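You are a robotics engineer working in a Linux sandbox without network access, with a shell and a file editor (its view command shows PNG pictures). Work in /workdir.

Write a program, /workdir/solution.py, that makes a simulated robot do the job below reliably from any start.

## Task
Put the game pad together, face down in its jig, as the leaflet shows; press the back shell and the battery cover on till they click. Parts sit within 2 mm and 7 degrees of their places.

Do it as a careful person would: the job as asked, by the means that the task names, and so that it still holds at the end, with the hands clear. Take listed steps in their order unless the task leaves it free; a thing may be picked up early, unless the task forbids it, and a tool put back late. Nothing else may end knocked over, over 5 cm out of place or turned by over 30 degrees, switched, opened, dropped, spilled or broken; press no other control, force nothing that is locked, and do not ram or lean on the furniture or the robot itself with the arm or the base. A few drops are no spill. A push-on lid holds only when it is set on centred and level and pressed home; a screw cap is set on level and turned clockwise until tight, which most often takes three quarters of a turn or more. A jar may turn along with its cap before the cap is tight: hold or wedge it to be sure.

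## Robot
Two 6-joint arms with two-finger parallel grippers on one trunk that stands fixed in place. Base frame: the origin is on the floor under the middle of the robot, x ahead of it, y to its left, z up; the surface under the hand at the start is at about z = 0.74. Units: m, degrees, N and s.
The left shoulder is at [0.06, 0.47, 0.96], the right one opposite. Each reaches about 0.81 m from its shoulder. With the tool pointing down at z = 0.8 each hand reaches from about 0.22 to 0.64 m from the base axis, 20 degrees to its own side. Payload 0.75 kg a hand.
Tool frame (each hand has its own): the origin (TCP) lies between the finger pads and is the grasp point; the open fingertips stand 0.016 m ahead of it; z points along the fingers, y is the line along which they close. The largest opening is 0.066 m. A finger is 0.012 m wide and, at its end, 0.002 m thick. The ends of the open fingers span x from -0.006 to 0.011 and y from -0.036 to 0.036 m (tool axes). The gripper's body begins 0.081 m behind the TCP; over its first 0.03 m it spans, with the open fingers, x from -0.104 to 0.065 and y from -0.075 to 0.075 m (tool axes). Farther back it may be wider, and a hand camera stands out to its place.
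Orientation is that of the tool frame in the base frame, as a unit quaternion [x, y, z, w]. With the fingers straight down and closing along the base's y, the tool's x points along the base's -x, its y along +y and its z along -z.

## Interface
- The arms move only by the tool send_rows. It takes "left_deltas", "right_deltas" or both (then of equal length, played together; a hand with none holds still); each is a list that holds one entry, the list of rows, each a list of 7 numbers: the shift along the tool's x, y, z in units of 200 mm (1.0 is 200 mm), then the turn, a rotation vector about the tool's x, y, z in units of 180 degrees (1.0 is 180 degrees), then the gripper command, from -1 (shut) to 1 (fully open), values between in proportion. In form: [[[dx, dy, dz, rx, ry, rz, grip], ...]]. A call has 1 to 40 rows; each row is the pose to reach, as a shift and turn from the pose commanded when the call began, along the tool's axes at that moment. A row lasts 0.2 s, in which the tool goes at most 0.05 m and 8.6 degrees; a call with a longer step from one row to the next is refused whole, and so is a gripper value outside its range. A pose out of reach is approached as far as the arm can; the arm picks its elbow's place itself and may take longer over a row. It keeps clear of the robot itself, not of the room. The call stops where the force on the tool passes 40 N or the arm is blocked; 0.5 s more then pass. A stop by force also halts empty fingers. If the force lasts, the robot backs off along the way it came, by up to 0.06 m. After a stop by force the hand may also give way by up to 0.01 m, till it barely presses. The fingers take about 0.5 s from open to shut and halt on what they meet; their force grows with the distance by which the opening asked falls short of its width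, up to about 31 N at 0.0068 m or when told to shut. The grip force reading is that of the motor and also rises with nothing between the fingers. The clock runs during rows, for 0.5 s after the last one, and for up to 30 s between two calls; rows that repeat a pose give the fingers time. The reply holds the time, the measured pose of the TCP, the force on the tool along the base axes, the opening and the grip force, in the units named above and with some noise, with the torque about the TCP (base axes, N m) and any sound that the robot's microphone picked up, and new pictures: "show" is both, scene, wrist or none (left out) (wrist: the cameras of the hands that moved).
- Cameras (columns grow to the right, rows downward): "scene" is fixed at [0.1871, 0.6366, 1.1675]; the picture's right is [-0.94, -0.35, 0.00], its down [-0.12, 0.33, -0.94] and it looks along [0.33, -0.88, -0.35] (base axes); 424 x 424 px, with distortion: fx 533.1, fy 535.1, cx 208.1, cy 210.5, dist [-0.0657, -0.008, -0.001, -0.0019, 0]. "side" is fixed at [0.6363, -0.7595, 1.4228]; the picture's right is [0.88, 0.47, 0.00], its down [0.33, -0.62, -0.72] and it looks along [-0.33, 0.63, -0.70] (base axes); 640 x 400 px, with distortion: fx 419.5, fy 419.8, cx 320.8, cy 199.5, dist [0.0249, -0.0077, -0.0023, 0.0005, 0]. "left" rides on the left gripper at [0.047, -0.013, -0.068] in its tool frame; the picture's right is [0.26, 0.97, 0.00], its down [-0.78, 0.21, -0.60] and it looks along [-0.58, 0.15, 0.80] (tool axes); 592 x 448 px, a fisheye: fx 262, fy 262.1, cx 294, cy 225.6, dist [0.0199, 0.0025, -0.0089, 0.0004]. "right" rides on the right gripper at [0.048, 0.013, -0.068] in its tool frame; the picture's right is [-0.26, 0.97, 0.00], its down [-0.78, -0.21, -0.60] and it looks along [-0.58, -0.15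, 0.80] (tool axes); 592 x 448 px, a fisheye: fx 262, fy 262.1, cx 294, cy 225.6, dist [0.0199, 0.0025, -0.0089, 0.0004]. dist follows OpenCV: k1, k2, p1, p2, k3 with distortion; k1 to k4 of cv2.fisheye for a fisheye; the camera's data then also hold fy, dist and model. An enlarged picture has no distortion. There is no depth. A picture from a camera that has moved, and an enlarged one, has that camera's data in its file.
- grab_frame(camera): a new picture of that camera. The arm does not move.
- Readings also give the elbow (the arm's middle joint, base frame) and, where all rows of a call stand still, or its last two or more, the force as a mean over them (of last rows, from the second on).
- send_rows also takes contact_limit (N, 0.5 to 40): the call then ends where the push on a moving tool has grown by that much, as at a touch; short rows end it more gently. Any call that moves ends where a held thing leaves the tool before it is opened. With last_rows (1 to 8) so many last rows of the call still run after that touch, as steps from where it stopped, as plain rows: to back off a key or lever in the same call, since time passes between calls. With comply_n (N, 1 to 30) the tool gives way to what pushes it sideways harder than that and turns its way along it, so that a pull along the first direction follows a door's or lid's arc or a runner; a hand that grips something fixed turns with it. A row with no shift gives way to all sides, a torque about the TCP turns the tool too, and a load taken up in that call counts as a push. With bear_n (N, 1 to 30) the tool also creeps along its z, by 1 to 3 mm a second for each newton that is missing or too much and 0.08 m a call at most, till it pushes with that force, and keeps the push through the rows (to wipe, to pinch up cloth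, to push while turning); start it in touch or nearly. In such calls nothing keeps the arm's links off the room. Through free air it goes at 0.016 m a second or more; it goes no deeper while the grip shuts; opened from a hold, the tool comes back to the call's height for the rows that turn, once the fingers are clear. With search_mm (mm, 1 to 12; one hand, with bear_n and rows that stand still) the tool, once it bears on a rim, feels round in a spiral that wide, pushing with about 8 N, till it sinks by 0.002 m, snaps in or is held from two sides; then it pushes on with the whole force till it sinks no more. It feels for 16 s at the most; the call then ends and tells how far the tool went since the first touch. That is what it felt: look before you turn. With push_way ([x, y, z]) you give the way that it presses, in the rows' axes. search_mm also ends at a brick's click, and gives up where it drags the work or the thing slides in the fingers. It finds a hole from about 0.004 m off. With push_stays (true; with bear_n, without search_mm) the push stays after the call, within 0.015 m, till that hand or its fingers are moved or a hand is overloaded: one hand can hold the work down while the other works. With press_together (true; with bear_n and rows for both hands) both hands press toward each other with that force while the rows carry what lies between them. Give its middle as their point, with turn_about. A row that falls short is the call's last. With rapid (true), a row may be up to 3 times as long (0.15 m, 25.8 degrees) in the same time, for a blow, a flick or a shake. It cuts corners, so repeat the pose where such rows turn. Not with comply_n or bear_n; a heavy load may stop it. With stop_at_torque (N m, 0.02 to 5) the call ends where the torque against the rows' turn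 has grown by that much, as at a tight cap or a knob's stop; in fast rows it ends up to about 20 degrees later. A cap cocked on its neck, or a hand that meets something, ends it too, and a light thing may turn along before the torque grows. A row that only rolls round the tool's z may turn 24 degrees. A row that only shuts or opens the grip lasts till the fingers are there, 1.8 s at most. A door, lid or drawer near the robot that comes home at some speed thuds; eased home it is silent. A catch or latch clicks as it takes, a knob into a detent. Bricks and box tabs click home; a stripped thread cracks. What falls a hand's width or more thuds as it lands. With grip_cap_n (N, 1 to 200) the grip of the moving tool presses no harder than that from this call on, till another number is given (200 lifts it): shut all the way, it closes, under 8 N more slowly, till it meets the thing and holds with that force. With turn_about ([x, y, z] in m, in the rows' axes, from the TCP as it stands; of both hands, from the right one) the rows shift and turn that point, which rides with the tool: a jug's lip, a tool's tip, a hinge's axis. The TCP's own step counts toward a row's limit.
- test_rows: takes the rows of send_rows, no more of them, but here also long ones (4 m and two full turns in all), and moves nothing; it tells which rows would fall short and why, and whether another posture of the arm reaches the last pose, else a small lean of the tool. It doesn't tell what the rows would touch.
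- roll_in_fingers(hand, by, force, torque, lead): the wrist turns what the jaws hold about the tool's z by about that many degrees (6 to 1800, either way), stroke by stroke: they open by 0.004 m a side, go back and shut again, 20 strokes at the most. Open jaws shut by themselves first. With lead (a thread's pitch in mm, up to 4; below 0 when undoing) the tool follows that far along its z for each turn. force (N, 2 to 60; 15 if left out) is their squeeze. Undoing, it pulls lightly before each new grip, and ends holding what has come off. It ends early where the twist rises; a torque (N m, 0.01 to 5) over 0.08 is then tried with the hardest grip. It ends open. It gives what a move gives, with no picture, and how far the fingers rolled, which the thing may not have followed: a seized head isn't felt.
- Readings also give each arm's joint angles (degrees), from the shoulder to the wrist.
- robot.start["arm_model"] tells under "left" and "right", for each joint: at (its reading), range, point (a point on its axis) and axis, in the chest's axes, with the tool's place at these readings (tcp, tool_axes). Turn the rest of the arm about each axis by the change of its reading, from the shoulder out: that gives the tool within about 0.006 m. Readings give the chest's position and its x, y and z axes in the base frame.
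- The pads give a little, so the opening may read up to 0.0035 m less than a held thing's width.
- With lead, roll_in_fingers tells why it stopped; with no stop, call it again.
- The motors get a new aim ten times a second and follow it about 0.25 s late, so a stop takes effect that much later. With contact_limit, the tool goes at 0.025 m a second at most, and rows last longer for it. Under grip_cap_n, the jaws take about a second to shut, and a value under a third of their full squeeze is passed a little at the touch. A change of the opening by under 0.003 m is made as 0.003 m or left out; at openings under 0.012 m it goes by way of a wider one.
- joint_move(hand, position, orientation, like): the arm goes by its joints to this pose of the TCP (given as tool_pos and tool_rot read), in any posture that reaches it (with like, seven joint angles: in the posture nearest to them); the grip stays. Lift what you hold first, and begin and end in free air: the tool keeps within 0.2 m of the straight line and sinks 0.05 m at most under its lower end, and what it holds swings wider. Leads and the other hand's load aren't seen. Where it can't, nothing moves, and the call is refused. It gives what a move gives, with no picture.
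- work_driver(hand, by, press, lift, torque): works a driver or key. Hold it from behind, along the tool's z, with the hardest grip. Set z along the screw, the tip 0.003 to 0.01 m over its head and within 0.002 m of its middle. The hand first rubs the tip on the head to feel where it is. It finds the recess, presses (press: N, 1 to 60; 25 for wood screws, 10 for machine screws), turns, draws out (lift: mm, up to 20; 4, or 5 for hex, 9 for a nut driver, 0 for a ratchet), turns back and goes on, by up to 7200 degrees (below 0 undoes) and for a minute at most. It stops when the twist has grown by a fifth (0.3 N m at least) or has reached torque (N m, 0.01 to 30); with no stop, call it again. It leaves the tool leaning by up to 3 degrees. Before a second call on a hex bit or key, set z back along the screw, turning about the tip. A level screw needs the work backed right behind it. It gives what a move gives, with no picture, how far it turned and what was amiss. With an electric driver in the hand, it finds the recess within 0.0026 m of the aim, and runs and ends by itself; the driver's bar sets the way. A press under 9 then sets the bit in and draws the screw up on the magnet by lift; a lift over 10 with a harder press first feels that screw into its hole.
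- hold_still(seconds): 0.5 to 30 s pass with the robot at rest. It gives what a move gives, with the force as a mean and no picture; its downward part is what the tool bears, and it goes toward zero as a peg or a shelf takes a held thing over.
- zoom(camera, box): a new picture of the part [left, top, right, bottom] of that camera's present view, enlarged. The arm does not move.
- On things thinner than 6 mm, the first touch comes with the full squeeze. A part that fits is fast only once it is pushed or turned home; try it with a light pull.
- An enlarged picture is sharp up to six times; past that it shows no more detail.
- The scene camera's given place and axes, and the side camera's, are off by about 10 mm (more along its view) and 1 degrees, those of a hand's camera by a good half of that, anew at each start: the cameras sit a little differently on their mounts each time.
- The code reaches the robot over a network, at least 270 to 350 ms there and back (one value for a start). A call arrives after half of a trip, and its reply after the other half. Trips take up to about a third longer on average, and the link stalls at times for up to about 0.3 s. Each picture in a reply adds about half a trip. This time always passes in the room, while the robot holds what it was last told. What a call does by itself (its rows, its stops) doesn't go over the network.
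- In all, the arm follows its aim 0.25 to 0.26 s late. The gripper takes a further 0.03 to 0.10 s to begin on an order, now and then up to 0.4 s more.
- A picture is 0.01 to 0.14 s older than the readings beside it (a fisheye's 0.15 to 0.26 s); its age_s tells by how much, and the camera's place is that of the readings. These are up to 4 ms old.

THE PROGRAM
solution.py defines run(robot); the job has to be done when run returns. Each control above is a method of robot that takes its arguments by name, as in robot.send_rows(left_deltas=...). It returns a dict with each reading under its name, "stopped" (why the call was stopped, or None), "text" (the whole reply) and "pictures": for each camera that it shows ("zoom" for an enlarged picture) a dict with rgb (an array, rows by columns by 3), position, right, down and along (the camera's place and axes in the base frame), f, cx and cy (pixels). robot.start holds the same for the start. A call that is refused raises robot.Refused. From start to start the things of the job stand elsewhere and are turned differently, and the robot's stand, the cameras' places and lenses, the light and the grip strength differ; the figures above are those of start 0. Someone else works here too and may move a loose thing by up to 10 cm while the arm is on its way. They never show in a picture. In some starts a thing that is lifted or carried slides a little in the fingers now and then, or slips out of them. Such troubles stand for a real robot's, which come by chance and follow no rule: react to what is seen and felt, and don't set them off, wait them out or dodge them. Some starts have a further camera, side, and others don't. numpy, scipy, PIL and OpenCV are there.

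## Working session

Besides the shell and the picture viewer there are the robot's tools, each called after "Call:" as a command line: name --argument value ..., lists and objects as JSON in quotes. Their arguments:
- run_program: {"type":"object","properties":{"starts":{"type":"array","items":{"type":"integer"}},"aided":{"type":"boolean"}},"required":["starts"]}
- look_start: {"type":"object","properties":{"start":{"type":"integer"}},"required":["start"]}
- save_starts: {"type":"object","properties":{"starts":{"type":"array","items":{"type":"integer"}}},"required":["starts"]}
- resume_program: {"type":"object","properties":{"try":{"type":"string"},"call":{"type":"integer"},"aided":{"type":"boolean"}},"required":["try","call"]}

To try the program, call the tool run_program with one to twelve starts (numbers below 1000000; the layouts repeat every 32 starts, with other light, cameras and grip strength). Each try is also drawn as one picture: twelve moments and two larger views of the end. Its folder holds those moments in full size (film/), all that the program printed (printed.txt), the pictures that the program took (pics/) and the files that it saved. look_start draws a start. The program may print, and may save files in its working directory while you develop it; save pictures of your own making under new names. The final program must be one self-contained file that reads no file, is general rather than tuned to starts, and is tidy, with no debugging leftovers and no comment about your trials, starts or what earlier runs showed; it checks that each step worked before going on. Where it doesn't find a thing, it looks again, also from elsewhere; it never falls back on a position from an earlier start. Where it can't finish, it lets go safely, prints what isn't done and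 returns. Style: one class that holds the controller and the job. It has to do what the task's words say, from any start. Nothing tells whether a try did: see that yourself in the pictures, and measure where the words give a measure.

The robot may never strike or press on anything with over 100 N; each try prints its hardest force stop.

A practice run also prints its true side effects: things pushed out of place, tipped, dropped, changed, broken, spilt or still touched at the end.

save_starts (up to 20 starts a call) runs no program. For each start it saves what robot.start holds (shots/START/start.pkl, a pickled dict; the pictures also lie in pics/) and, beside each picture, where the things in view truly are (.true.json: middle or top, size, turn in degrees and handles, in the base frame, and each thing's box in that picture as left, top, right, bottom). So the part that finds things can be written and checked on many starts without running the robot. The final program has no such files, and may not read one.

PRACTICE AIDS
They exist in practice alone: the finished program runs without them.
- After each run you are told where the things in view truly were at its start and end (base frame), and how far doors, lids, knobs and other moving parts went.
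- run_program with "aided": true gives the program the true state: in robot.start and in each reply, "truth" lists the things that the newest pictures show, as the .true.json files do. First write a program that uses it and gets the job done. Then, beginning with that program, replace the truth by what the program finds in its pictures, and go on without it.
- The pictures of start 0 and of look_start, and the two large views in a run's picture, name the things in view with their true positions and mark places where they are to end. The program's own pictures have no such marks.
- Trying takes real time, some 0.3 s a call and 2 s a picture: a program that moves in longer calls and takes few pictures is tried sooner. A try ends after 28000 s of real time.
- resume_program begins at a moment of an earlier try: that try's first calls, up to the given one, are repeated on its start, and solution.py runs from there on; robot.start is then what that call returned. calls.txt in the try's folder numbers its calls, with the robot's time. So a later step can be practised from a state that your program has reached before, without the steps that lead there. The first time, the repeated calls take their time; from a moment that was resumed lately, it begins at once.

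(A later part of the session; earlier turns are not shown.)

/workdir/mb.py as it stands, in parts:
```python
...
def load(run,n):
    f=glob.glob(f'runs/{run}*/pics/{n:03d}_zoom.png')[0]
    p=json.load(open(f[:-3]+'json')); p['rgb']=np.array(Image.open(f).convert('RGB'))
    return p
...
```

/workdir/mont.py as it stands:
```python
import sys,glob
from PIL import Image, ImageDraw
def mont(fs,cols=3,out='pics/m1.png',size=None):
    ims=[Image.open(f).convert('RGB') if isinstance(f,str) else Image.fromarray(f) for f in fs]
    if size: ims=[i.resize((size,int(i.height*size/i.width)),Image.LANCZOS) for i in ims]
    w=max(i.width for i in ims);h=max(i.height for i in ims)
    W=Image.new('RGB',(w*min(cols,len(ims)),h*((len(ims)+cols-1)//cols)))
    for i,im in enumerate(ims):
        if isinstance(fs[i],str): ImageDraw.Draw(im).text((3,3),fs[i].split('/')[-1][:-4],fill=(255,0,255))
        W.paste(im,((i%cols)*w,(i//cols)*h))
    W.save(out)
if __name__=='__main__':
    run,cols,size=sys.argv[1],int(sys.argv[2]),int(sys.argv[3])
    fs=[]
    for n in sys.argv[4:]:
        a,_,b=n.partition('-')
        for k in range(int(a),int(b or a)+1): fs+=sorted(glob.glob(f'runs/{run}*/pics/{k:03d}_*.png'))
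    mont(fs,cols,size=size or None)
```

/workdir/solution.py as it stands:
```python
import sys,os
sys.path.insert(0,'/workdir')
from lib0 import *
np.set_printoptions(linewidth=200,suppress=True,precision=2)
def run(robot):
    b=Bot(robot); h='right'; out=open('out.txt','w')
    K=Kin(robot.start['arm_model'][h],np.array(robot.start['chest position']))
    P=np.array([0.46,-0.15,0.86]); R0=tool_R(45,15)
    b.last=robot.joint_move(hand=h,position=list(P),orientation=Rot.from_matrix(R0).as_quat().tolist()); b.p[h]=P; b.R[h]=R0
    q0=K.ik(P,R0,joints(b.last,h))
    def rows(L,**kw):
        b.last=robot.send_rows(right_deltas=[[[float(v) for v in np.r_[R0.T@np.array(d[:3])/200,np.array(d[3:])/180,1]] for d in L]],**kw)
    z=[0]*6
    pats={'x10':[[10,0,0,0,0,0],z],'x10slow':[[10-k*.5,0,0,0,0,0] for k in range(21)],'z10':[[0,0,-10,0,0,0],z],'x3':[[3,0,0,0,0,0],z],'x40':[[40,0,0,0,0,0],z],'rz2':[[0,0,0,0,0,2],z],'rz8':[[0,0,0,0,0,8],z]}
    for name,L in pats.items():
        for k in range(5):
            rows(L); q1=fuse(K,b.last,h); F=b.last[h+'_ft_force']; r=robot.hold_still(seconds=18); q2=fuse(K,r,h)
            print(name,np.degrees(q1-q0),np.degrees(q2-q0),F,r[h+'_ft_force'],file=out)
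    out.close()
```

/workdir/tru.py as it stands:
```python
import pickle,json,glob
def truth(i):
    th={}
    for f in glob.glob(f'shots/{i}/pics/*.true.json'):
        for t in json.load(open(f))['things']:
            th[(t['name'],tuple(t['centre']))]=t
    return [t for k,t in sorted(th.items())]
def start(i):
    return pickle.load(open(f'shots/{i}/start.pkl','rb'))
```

View /workdir/pics/m2.png

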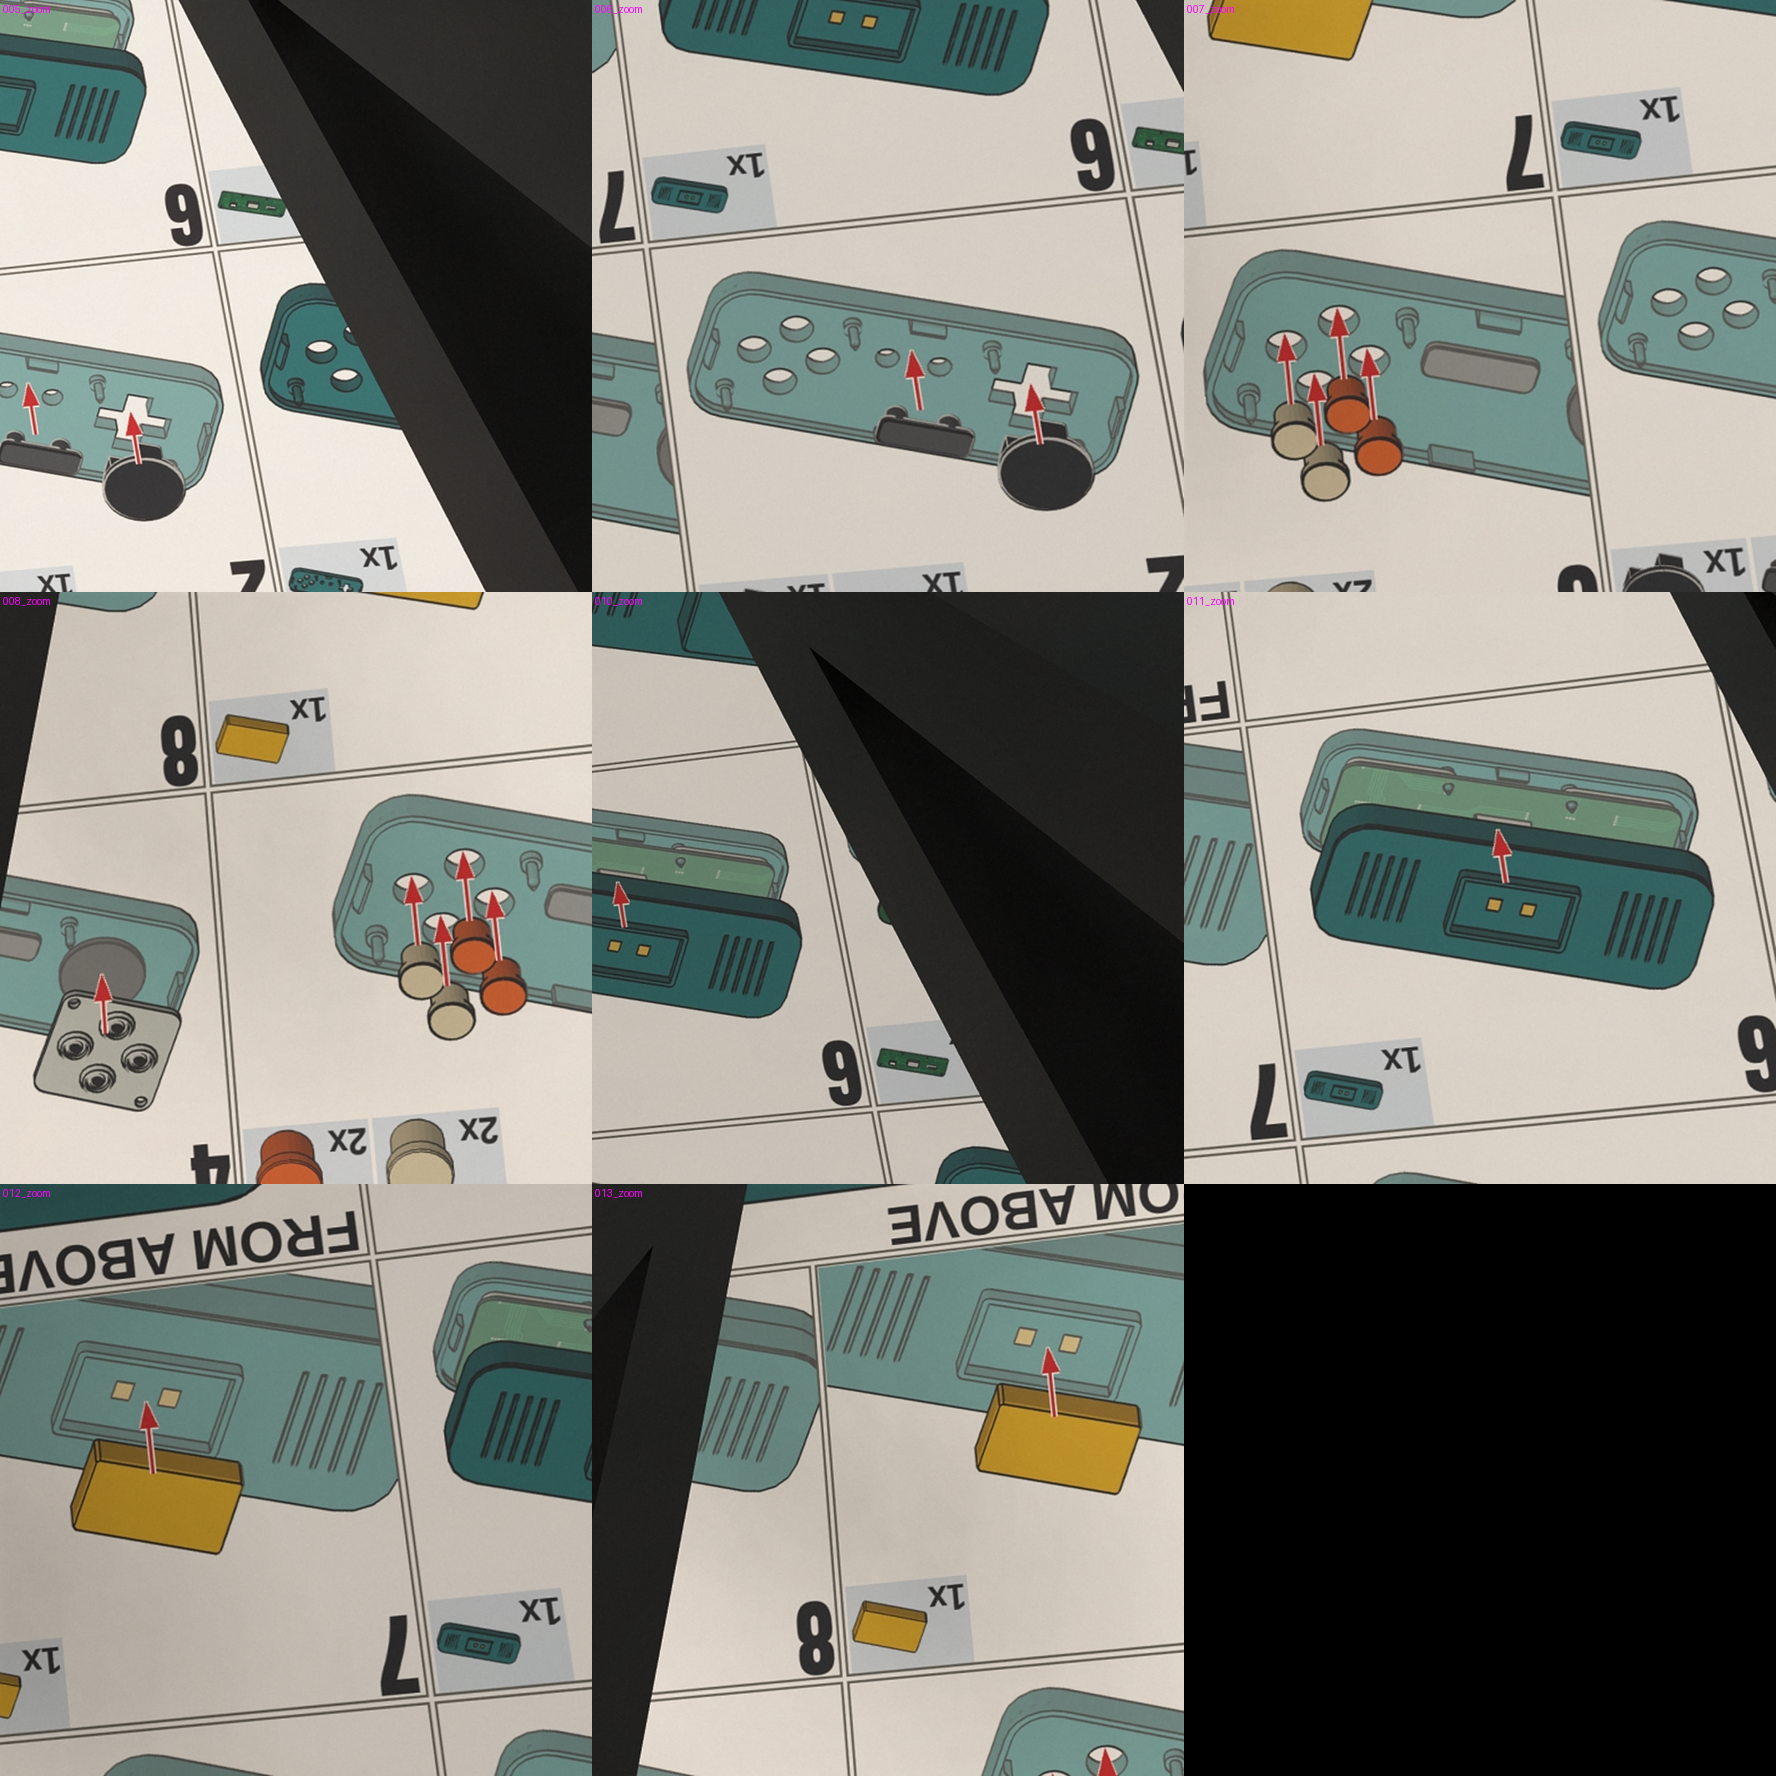

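View /workdir/pics/m1.png

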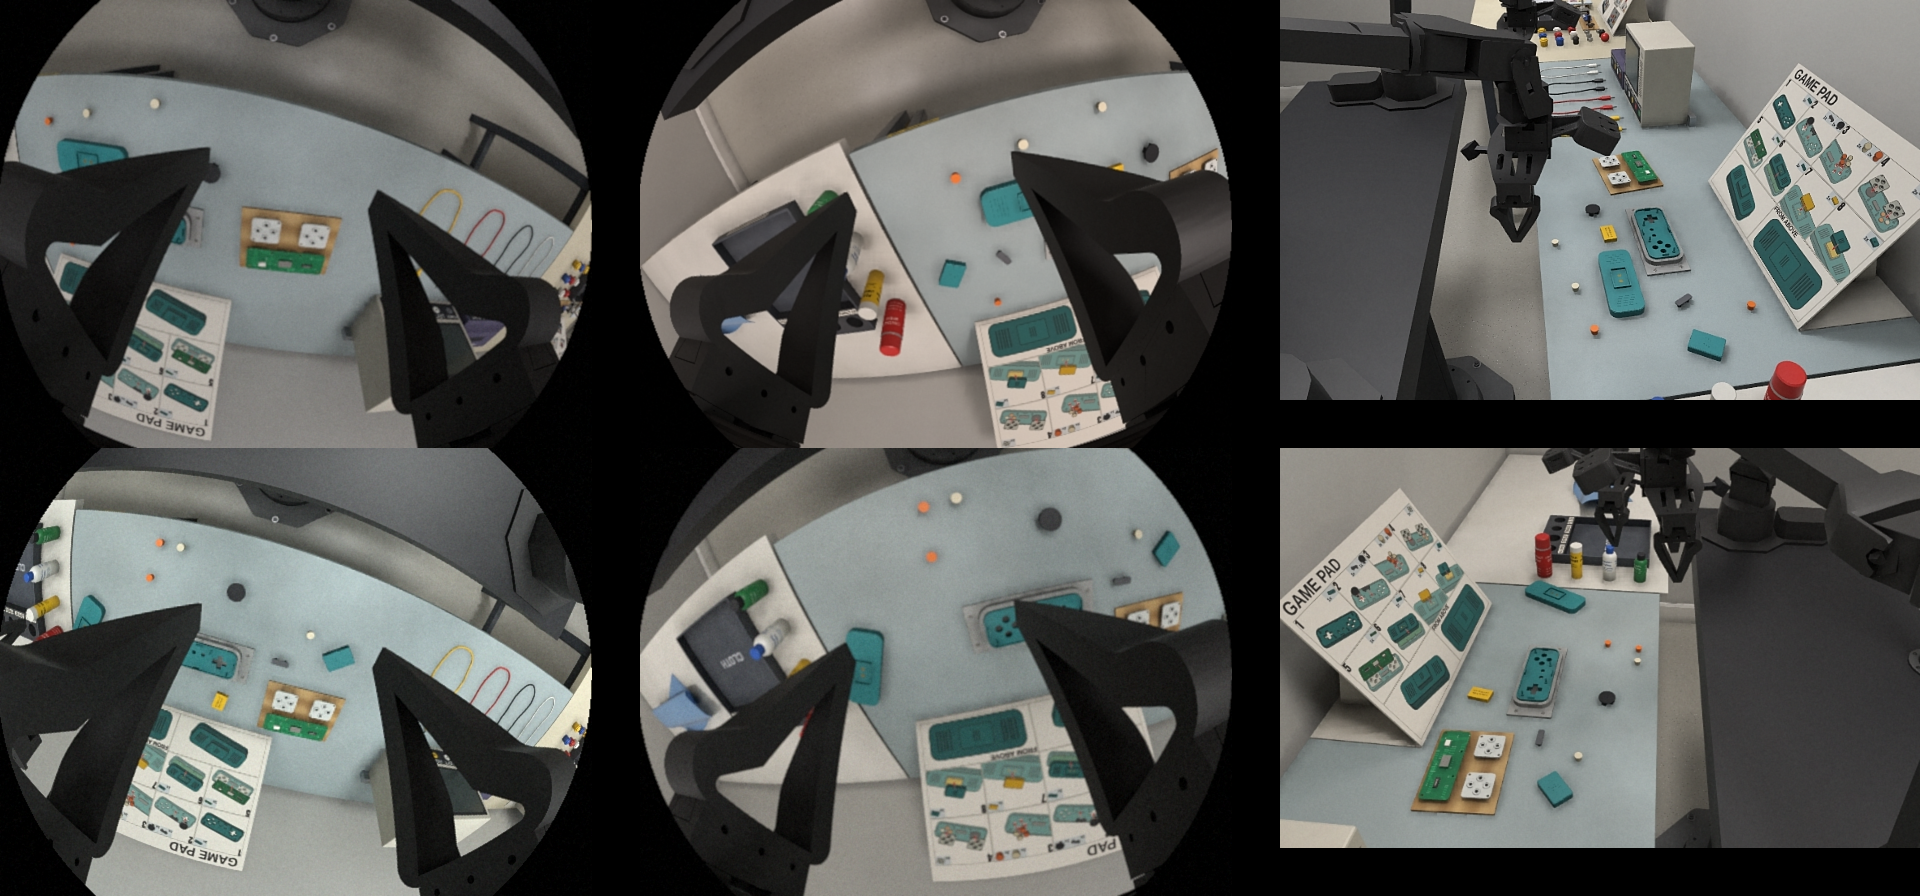

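```bash
cd /workdir; cat > reach.py <<'E'
from tru import *
import numpy as np
SH={'L':np.array([.06,.47,.96]),'R':np.array([.06,-.47,.96])}
def wd(h,p,head,t):
    t=np.radians(t);a=np.radians(head)
    W=np.array(p)+.213*np.array([-np.sin(t)*np.cos(a),-np.sin(t)*np.sin(a),np.cos(t)])
    return np.linalg.norm(W-SH[h])
def best(name,c,yaw,tg,tyaw,jig):
    heads={'btn':range(0,360,15),'key':range(0,360,15),'strip':(0,180,90,270),'rub':(0,90,180,270),'board':(0,180),'back':(0,180,90,270),'bat':(0,180,90,270),'cov':(0,90,180,270)}[name]
    sym={'btn':range(0,360,15),'key':(0,90,180,270),'board':(0,)}.get(name,(0,180))
    offs={'board':(-45,-20,20,45)}.get(name,(0,))
    out={}
    for h in 'LR':
        b=(9,);b1=b2=9
        for hd in heads:
            for o in offs:
                u=lambda y:np.array([np.cos(np.radians(y)),np.sin(np.radians(y)),0])*o/1e3
                for t in (0,10,20,30,35):
                    d1=wd(h,np.array(c)+u(yaw),yaw+hd,t); d2=min(wd(h,np.array(tg)+u(tyaw+s),tyaw+s+hd,t) for s in sym)
                    b=min(b,(max(d1,d2),t));b1=min(b1,d1);b2=min(b2,d2)
        out[h]=(b[0],b1,b2)
    return out
for i in range(16):
    T=truth(i); j=[t for t in T if t['name']=='front shell']
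    if not j: print(i,'no shell');continue
    j=np.array(j[0]['centre']); s=f'{i} jig {j[:2]} '
    for t in T:
        n={'back shell':'back','battery cover':'cov','battery pack':'bat','contact rubber':'rub','cream pad button':'btn','orange pad button':'btn','direction key':'key','pad circuit board':'board','start key strip':'strip'}.get(t['name'])
        if not n: continue
        tg={'btn':[(0,-.042,-90)],'key':[(0,.042,-90)],'rub':[(0,.042,0),(0,-.042,-90)]}.get(n,[(0,0,-90)])
        for dx,dy,ty in tg:
            o=best(n,t['centre'],t['yaw'],j+[dx,dy,0],ty,j); h=min(o,key=lambda k:o[k][0])
            if o[h][0]>.565: s+=f"| {n}{'' if n!='rub' else int(dy*1e3)} {h}{o[h][0]*1e3:.0f} (pk{min(o[k][1] for k in o)*1e3:.0f} pl{min(o[k][2] for k in o)*1e3:.0f})"
    print(s)
E
python3 reach.py
```

```text
0 jig [ 0.475 -0.15 ] | rub42 R613 (pk437 pl466)| rub-42 R613 (pk437 pl405)
1 no shell
2 jig [ 0.475 -0.05 ] | rub-42 L605 (pk394 pl479)| rub-42 L605 (pk454 pl479)| strip L597 (pk553 pl511)
3 jig [ 0.525 -0.1  ] | rub42 L618 (pk448 pl537)| rub-42 L676 (pk448 pl475)| rub42 L618 (pk495 pl537)| rub-42 R651 (pk495 pl475)| key R574 (pk360 pl500)| btn R611 (pk563 pl448)| board L616 (pk497 pl508)
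4 jig [ 0.475 -0.05 ] | rub-42 L605 (pk383 pl479)| rub-42 L605 (pk439 pl479)
5 jig [ 0.475 -0.1  ] | rub42 L581 (pk496 pl506)| rub-42 R629 (pk496 pl440)| rub42 L581 (pk443 pl506)| rub-42 L643 (pk443 pl440)| board L579 (pk540 pl463)
6 jig [0.475 0.   ] | rub-42 L570 (pk400 pl516)| rub-42 L570 (pk449 pl516)
7 jig [ 0.475 -0.05 ] | bat R571 (pk571 pl511)| rub-42 L605 (pk334 pl479)| btn L578 (pk452 pl440)
8 jig [0.525 0.   ] | back R582 (pk543 pl581)| cov R581 (pk374 pl581)| bat L581 (pk330 pl581)| rub-42 L607 (pk466 pl549)| rub-42 L607 (pk426 pl549)| btn L570 (pk410 pl511)| board L568 (pk568 pl556)| strip L581 (pk454 pl581)
9 jig [ 0.475 -0.05 ] | cov R565 (pk565 pl511)| bat L575 (pk301 pl511)| rub-42 L605 (pk446 pl479)| rub-42 L605 (pk504 pl479)
10 jig [ 0.475 -0.1  ] | rub42 L581 (pk457 pl506)| rub-42 L643 (pk457 pl440)| rub42 L581 (pk513 pl506)| rub-42 R633 (pk513 pl440)| board L579 (pk541 pl463)
11 jig [0.475 0.   ] | rub-42 L570 (pk430 pl516)| rub-42 L570 (pk396 pl516)| key L579 (pk579 pl475)
12 jig [ 0.475 -0.1  ] | rub42 L581 (pk319 pl506)| rub-42 R616 (pk319 pl440)| btn R569 (pk569 pl409)
13 no shell
14 jig [0.475 0.05 ] | back R575 (pk462 pl511)| cov R575 (pk366 pl511)
15 jig [ 0.475 -0.15 ] | rub42 L617 (pk477 pl466)| rub-42 R643 (pk477 pl405)| rub42 R585 (pk528 pl466)| rub-42 R585 (pk528 pl405)| board L615 (pk521 pl443)
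```

```bash
cd /workdir; cat > col.py <<'E'
from tru import *
import numpy as np, cv2
from PIL import Image
from mont import mont
print(json.load(open('shots/0/pics/000_left.true.json'))['things'][0] if glob.glob('shots/0/pics/000_left.true.json') else glob.glob('shots/0/pics/*'))
ims=[]
for i in range(16):
    s=start(i)
    for c in ('left','right'): ims.append(s['pictures'][c]['rgb'][20:340,60:540])
mont(ims[:16],4,'pics/m1.png');mont(ims[16:],4,'pics/m2.png')
for i in range(16):
    s=start(i); print(i,s['left_tool_pos'],s['right_tool_pos'],s['left_tool_rot'],s['chest position'],[round(s['pictures'][c]['f'],1) for c in('left','right')])
E
python3 col.py
```

```text
{'name': 'orange pad button', 'centre': [0.443, -0.268, 0.746], 'size': [0.013, 0.013, 0.012], 'yaw': 130.0, 'tilt': 0, 'foot_top_z': [0.74, 0.751], 'box': [85, 152, 97, 165]}
0 [0.3535, -0.0131, 0.9556] [0.3313, -0.3771, 1.0139] [0.001, 1.0, 0.006, -0.004] [-0.0001, 0.0, 0.9601] [262.0, 262.0]
1 [0.3452, 0.079, 1.0071] [0.3384, -0.2991, 0.9835] [0.001, 1.0, 0.005, -0.003] [0.0001, -0.0002, 0.9601] [262.0, 262.0]
2 [0.3265, 0.1372, 1.0331] [0.3887, -0.1535, 0.9575] [0.0, 1.0, 0.004, -0.004] [0.0001, 0.0001, 0.96] [262.0, 262.0]
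3 [0.2824, 0.0681, 1.0649] [0.375, -0.2443, 1.0485] [0.0, 1.0, 0.006, -0.003] [0.0, -0.0001, 0.96] [262.0, 262.0]
4 [0.3414, 0.0929, 0.9873] [0.3309, -0.1252, 1.0085] [0.001, 1.0, 0.006, -0.004] [0.0001, -0.0001, 0.96] [262.0, 262.0]
5 [0.3268, 0.1362, 0.9982] [0.4057, -0.1945, 0.9901] [0.001, 1.0, 0.005, -0.004] [-0.0001, -0.0002, 0.9601] [262.0, 262.0]
6 [0.2614, 0.1257, 1.0836] [0.341, -0.0939, 1.0127] [0.0, 1.0, 0.004, -0.002] [-0.0002, -0.0001, 0.9601] [262.0, 262.0]
7 [0.3671, 0.2016, 1.0439] [0.3205, -0.1511, 1.019] [0.0, 1.0, 0.005, -0.004] [-0.0, 0.0, 0.9599] [262.0, 262.0]
8 [0.3475, 0.2332, 0.9895] [0.3503, -0.0505, 1.0239] [0.001, 1.0, 0.004, -0.004] [0.0, 0.0001, 0.9601] [262.0, 262.0]
9 [0.323, 0.1461, 1.0301] [0.2814, -0.0714, 1.0861] [0.0, 1.0, 0.005, -0.004] [-0.0, 0.0001, 0.9601] [262.0, 262.0]
10 [0.2807, 0.0732, 1.0743] [0.3079, -0.1751, 1.0642] [-0.001, 1.0, 0.006, -0.003] [-0.0, 0.0001, 0.9599] [262.0, 262.0]
11 [0.3682, 0.1992, 1.044] [0.2763, -0.089, 1.063] [0.0, 1.0, 0.004, -0.003] [-0.0, -0.0, 0.96] [262.0, 262.0]
12 [0.335, 0.1136, 0.9919] [0.316, -0.1606, 1.0393] [0.0, 1.0, 0.004, -0.003] [0.0001, 0.0, 0.9598] [262.0, 262.0]
13 [0.3431, 0.088, 1.0135] [0.3957, -0.2363, 0.9984] [0.0, 1.0, 0.006, -0.004] [-0.0001, 0.0001, 0.9601] [262.0, 262.0]
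14 [0.4368, 0.3162, 1.0473] [0.2881, -0.0349, 1.0506] [0.001, 1.0, 0.002, -0.005] [0.0001, -0.0, 0.9601] [262.0, 262.0]
15 [0.3503, 0.0506, 0.9896] [0.3564, -0.2192, 1.0281] [0.001, 1.0, 0.006, -0.003] [0.0002, 0.0, 0.96] [262.0, 262.0]
```

View /workdir/pics/m1.png

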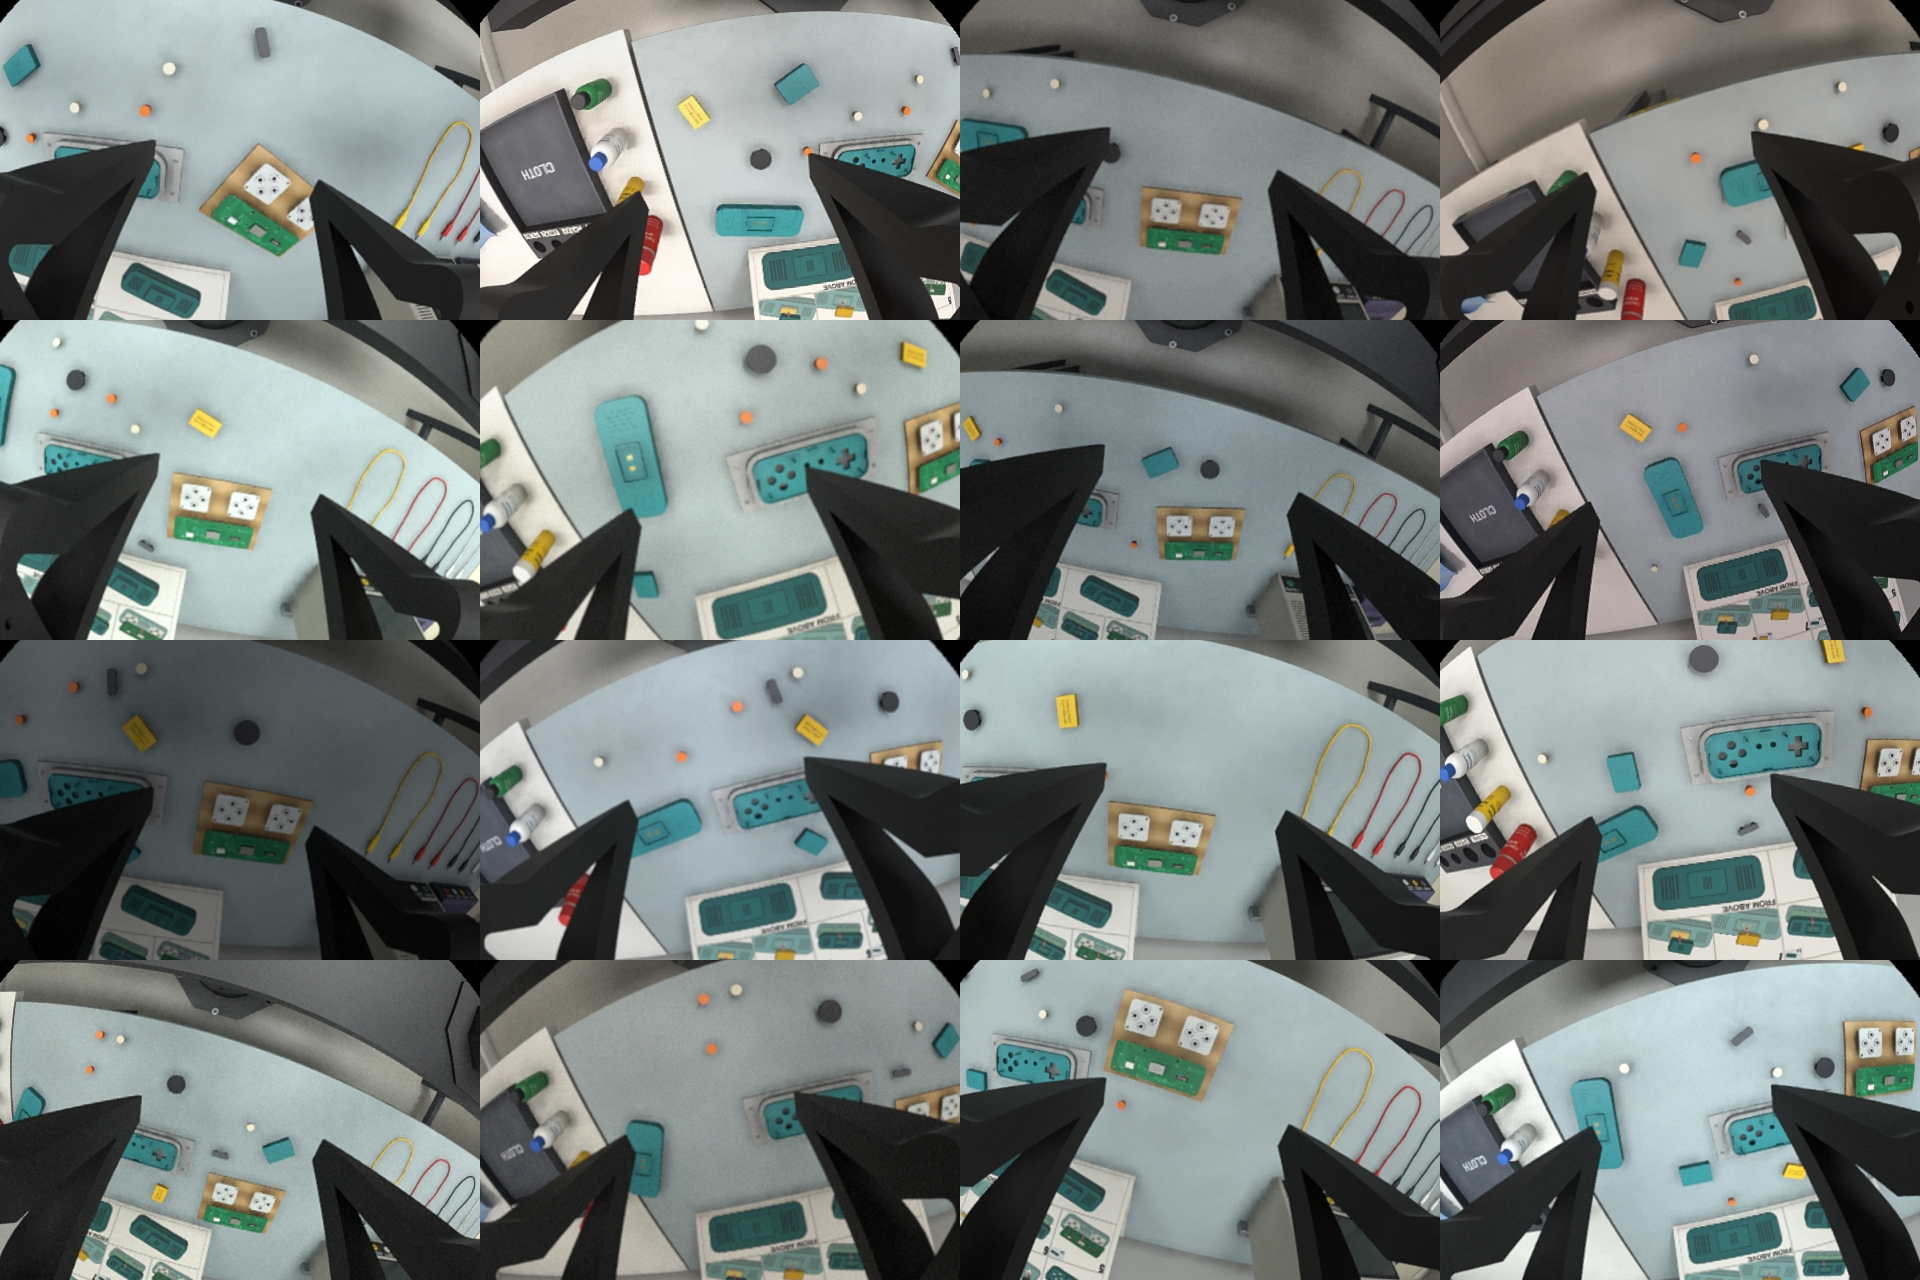

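```bash
cd /workdir; ls runs/011*/ runs/010*/; cat > col.py <<'E'
from tru import *
import numpy as np, cv2
np.set_printoptions(precision=2,suppress=True,linewidth=200)
S={}
for i in range(16):
    s=start(i)
    for c in ('left','right'):
        im=s['pictures'][c]['rgb'].astype(np.float32); L=np.log(cv2.GaussianBlur(im,(0,0),.8)+4)
        F=np.dstack([L[...,0]-L[...,1],L[...,2]-L[...,1],L.mean(2)])
        x=F[60:260,200:400].reshape(-1,3); x=x[x[:,2]>np.percentile(x[:,2],90)-.6]; m=np.median(x,0)
        for _ in range(5): m=np.median(x[np.linalg.norm(x[:,:2]-m[:2],axis=1)<.06],0)
        S.setdefault('table',[]).append(m)
        for t in json.load(open(f'shots/{i}/pics/000_{c}.true.json'))['things']:
            l,tp,r,b=t['box']; u,v=(l+r)//2,(tp+b)//2
            if not(100<u<490 and 30<v<330): continue
            k=2 if 'button' in t['name'] or 'strip' in t['name'] else 7 
            f=np.median(F[v-k:v+k+1,u-k:u+k+1].reshape(-1,3),0)-m
            if f[2]>-1.3 or 'key' in t['name']: S.setdefault(t['name'],[]).append(f)
for k,v in S.items(): print(f'{k:20s}',len(v),*np.percentile(v,[10,50,90],axis=0).T)
E
python3 col.py
```

```text
runs/010_start0/:
calls.txt
film
film.png
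log.pkl
pics
printed.txt
solution.py

runs/011_start0/:
calls.txt
film
film.png
log.pkl
pics
printed.txt
solution.pyTraceback (most recent call last):
  File "/workdir/col.py", line 14, in <module>
    l,tp,r,b=t['box']; u,v=(l+r)//2,(tp+b)//2
             ~^^^^^^^
KeyError: 'box'
```

```bash
cd /workdir; sed -i "s/l,tp,r,b=t\['box'\]/l,tp,r,b=t.get('box',(0,0,0,0))/" col.py; python3 col.py; cat runs/010_start0/solution.py
```

```text
table                32 [-0.1  -0.07 -0.02] [-0.02  0.01  0.03] [5.01 5.15 5.29]
cream pad button     44 [0.07 0.1  0.11] [-0.13 -0.12 -0.07] [0.14 0.23 0.28]
orange pad button    42 [0.52 0.58 0.64] [-0.64 -0.52 -0.4 ] [-0.4  -0.27 -0.13]
start key strip      22 [0.04 0.04 0.05] [0.02 0.03 0.04] [-0.6  -0.52 -0.46]
contact rubber       38 [0.05 0.05 0.06] [-0.03 -0.02 -0.02] [-0.03  0.14  0.2 ]
pad circuit board    19 [-0.67 -0.5  -0.12] [-0.35 -0.3  -0.14] [-0.78 -0.68 -0.38]
ribbed rest          17 [0.22 0.25 0.27] [-0.37 -0.36 -0.3 ] [-0.45 -0.25 -0.18]
direction key        22 [0.04 0.05 0.06] [0.02 0.02 0.03] [-1.   -0.9  -0.72]
battery pack         23 [0.23 0.26 0.27] [-1.15 -1.   -0.8 ] [-0.36 -0.24 -0.08]
back shell           16 [-0.72 -0.7  -0.59] [0.02 0.02 0.03] [-0.63 -0.56 -0.45]
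battery cover        20 [-0.72 -0.62 -0.47] [0.02 0.02 0.03] [-0.57 -0.42 -0.32]
front shell          23 [-0.7  -0.66 -0.57] [0.02 0.02 0.03] [-0.58 -0.45 -0.4 ]
alcohol bottle       8 [0.05 0.05 0.06] [-0.03 -0.02 -0.02] [-0.12  0.02  0.04]
polish bottle        6 [-0.58 -0.58 -0.45] [-0.44 -0.42 -0.36] [-0.93 -0.88 -0.84]
swab tube            5 [0.22 0.26 0.27] [-1.37 -1.26 -0.5 ] [-0.71 -0.62 -0.56]
yellow lead          7 [-0.  0.  0.] [-0. -0.  0.] [-0.03  0.04  0.12]
yellow plug          3 [0.14 0.17 0.18] [-0.54 -0.45 -0.38] [-0.21 -0.16 -0.1 ]
contact spray can    1 [1.19 1.19 1.19] [-0.09 -0.09 -0.09] [-1.11 -1.11 -1.11]
import sys,os
sys.path.insert(0,'/workdir')
from lib0 import *
def run(robot):
    b=Bot(robot); log=[]; rng=np.random.default_rng(1)
    h='right';sg=-1
    P,yaw,tilt=np.array([0.5,sg*0.1,0.86]),-sg*50,20
    R0=tool_R(yaw,tilt)
    def jm(p,R):
        r=b.last=robot.joint_move(hand=h,position=list(p),orientation=Rot.from_matrix(R).as_quat().tolist())
        b.p[h]=np.array(p); b.R[h]=R; return r
    for kw in (dict(comply_n=30),dict(contact_limit=40),None,dict(rapid=True)):
        jm(P,R0)
        def go(p,R):
            try: r=jm(p,R) if kw is None else b.move(h,p,R,quiet=True,step=0.048,rstep=8,**kw)
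            except robot.Refused as e: print(e); return
            log.append(dict(p=p,R=R,r={k:v for k,v in r.items() if k not in('pictures',)}))
        for i in range(20): go(P+[i*3e-4,0,0],R0)
        for i in range(20): go(P+[0.006,0,0],R0@Rot.from_euler('z',i*.07,degrees=True).as_matrix())
        for i in range(16): go(P+[0.006+(i%2)*1e-2,0,0],R0)
    pickle.dump((log,{k:v for k,v in robot.start.items() if k!='pictures'}),open('log.pkl','wb'))
```

```bash
cd /workdir; for r in 007 008 009; do echo "#### $r"; cat runs/${r}_start0/solution.py; done; cat runs/008_start0/printed.txt | head -30
```

```text
#### 007
import sys,os
sys.path.insert(0,'/workdir')
from lib0 import *
def run(robot):
    b=Bot(robot); log=[]; rng=np.random.default_rng(1)
    for h,sg in (('right',-1),('left',1)):
        K=Kin(robot.start['arm_model'][h],np.array(robot.start['chest position']))
        for P,yaw,tilt in [([0.5,sg*0.1,0.86],-sg*50,20),([0.36,sg*0.28,0.88],-sg*20,0)]:
            R=tool_R(yaw,tilt); R=Rot.from_matrix(R).as_matrix()
            r=b.last=robot.joint_move(hand=h,position=P,orientation=Rot.from_matrix(R).as_quat().tolist())
            if not log: print(r['text'][:300])
            b.p[h]=np.array(P); b.R[h]=R
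            q0=K.ik(b.p[h],R,joints(r,h)); qc=q0
            def rec(r,n): log.append(dict(h=h,qc=qc.copy(),n=n,r={k:v for k,v in r.items() if k not in('pictures','text')}))
            rec(r,0)
            for i in range(70):
                amp=rng.choice([0.3,0.7,1.2,2,3]); qc=q0+np.radians(rng.uniform(-1,1,6)*np.array([.2,1.15,.55,.2,.4,.4])*amp-[0,.9,0,0,0,0])
                p,R,_=K.fk(qc); n=int(rng.choice([0,1,2,5,10]))
                rec(b.move(h,p,R,hold=n,quiet=True,step=0.048,rstep=8),n)
    pickle.dump((log,{k:v for k,v in robot.start.items() if k!='pictures'}),open('log.pkl','wb'))
#### 008
import sys,os
sys.path.insert(0,'/workdir')
from lib0 import *
def run(robot):
    b=Bot(robot); log=[]; rng=np.random.default_rng(1)
    h='right';sg=-1
    K=Kin(robot.start['arm_model'][h],np.array(robot.start['chest position']))
    P,yaw,tilt=[0.5,sg*0.1,0.86],-sg*50,20
    R=tool_R(yaw,tilt)
    r=b.last=robot.joint_move(hand=h,position=P,orientation=Rot.from_matrix(R).as_quat().tolist())
    b.p[h]=np.array(P); b.R[h]=R
    q0=K.ik(b.p[h],R,joints(r,h)); qc=q0
    def rec(r,n):
        pic={k:v for k,v in r['pictures'][h].items() if k!='rgb'} if r['pictures'] else None
        log.append(dict(h=h,qc=qc.copy(),n=n,pic=pic,r={k:v for k,v in r.items() if k not in('pictures','text')}))
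    for i in range(8): rec(robot.grab_frame(camera=h),0)
    for a in list(np.arange(0,2.5,.1))+list(np.arange(2.5,-2.5,-.1))+list(np.arange(-2.5,0,.1))+[0]*8:
        qc=q0+np.radians(a*np.array([.3,1.15,-.55,.3,.4,.4])-[0,0,0,0,0,0])
        p,R,_=K.fk(qc)
        rec(b.move(h,p,R,hold=1,quiet=True,step=0.048,rstep=8,show='wrist'),1)
    pickle.dump((log,{k:v for k,v in robot.start.items() if k!='pictures'}),open('log.pkl','wb'))
#### 009
import sys,os
sys.path.insert(0,'/workdir')
from lib0 import *
def run(robot):
    b=Bot(robot); log=[]; rng=np.random.default_rng(1)
    h='right';sg=-1
    P,yaw,tilt=np.array([0.5,sg*0.1,0.86]),-sg*50,20
    R0=tool_R(yaw,tilt)
    r=b.last=robot.joint_move(hand=h,position=list(P),orientation=Rot.from_matrix(R0).as_quat().tolist())
    b.p[h]=np.array(P); b.R[h]=R0
    def go(p,R,**kw):
        r=b.move(h,p,R,quiet=True,step=0.048,rstep=8,**kw)
        log.append(dict(p=p,R=R,r={k:v for k,v in r.items() if k not in('pictures','text')}))
    for i in range(40): go(P+[i*2e-4,0,0],R0)
    for i in range(20): go(P+[0.008+(i%2)*1e-5,0,0],R0)
    for i in range(20): go(P+[0.008+(i%2)*1e-3,0,0],R0)
    for i in range(40): go(P+[0.008,0,0],R0@Rot.from_euler('z',i*.05,degrees=True).as_matrix())
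    for i in range(20): go(P+[0.008+(i%2)*1e-2,0,0],R0)
    for i in range(20): go(P+[0.008+(i%2)*1e-2,0,0],R0,hold=0)
    for i in range(20): go(P+[0.008+(i%2)*1e-2,0,0],R0,hold=6)
    pickle.dump((log,{k:v for k,v in robot.start.items() if k!='pictures'}),open('log.pkl','wb'))
```

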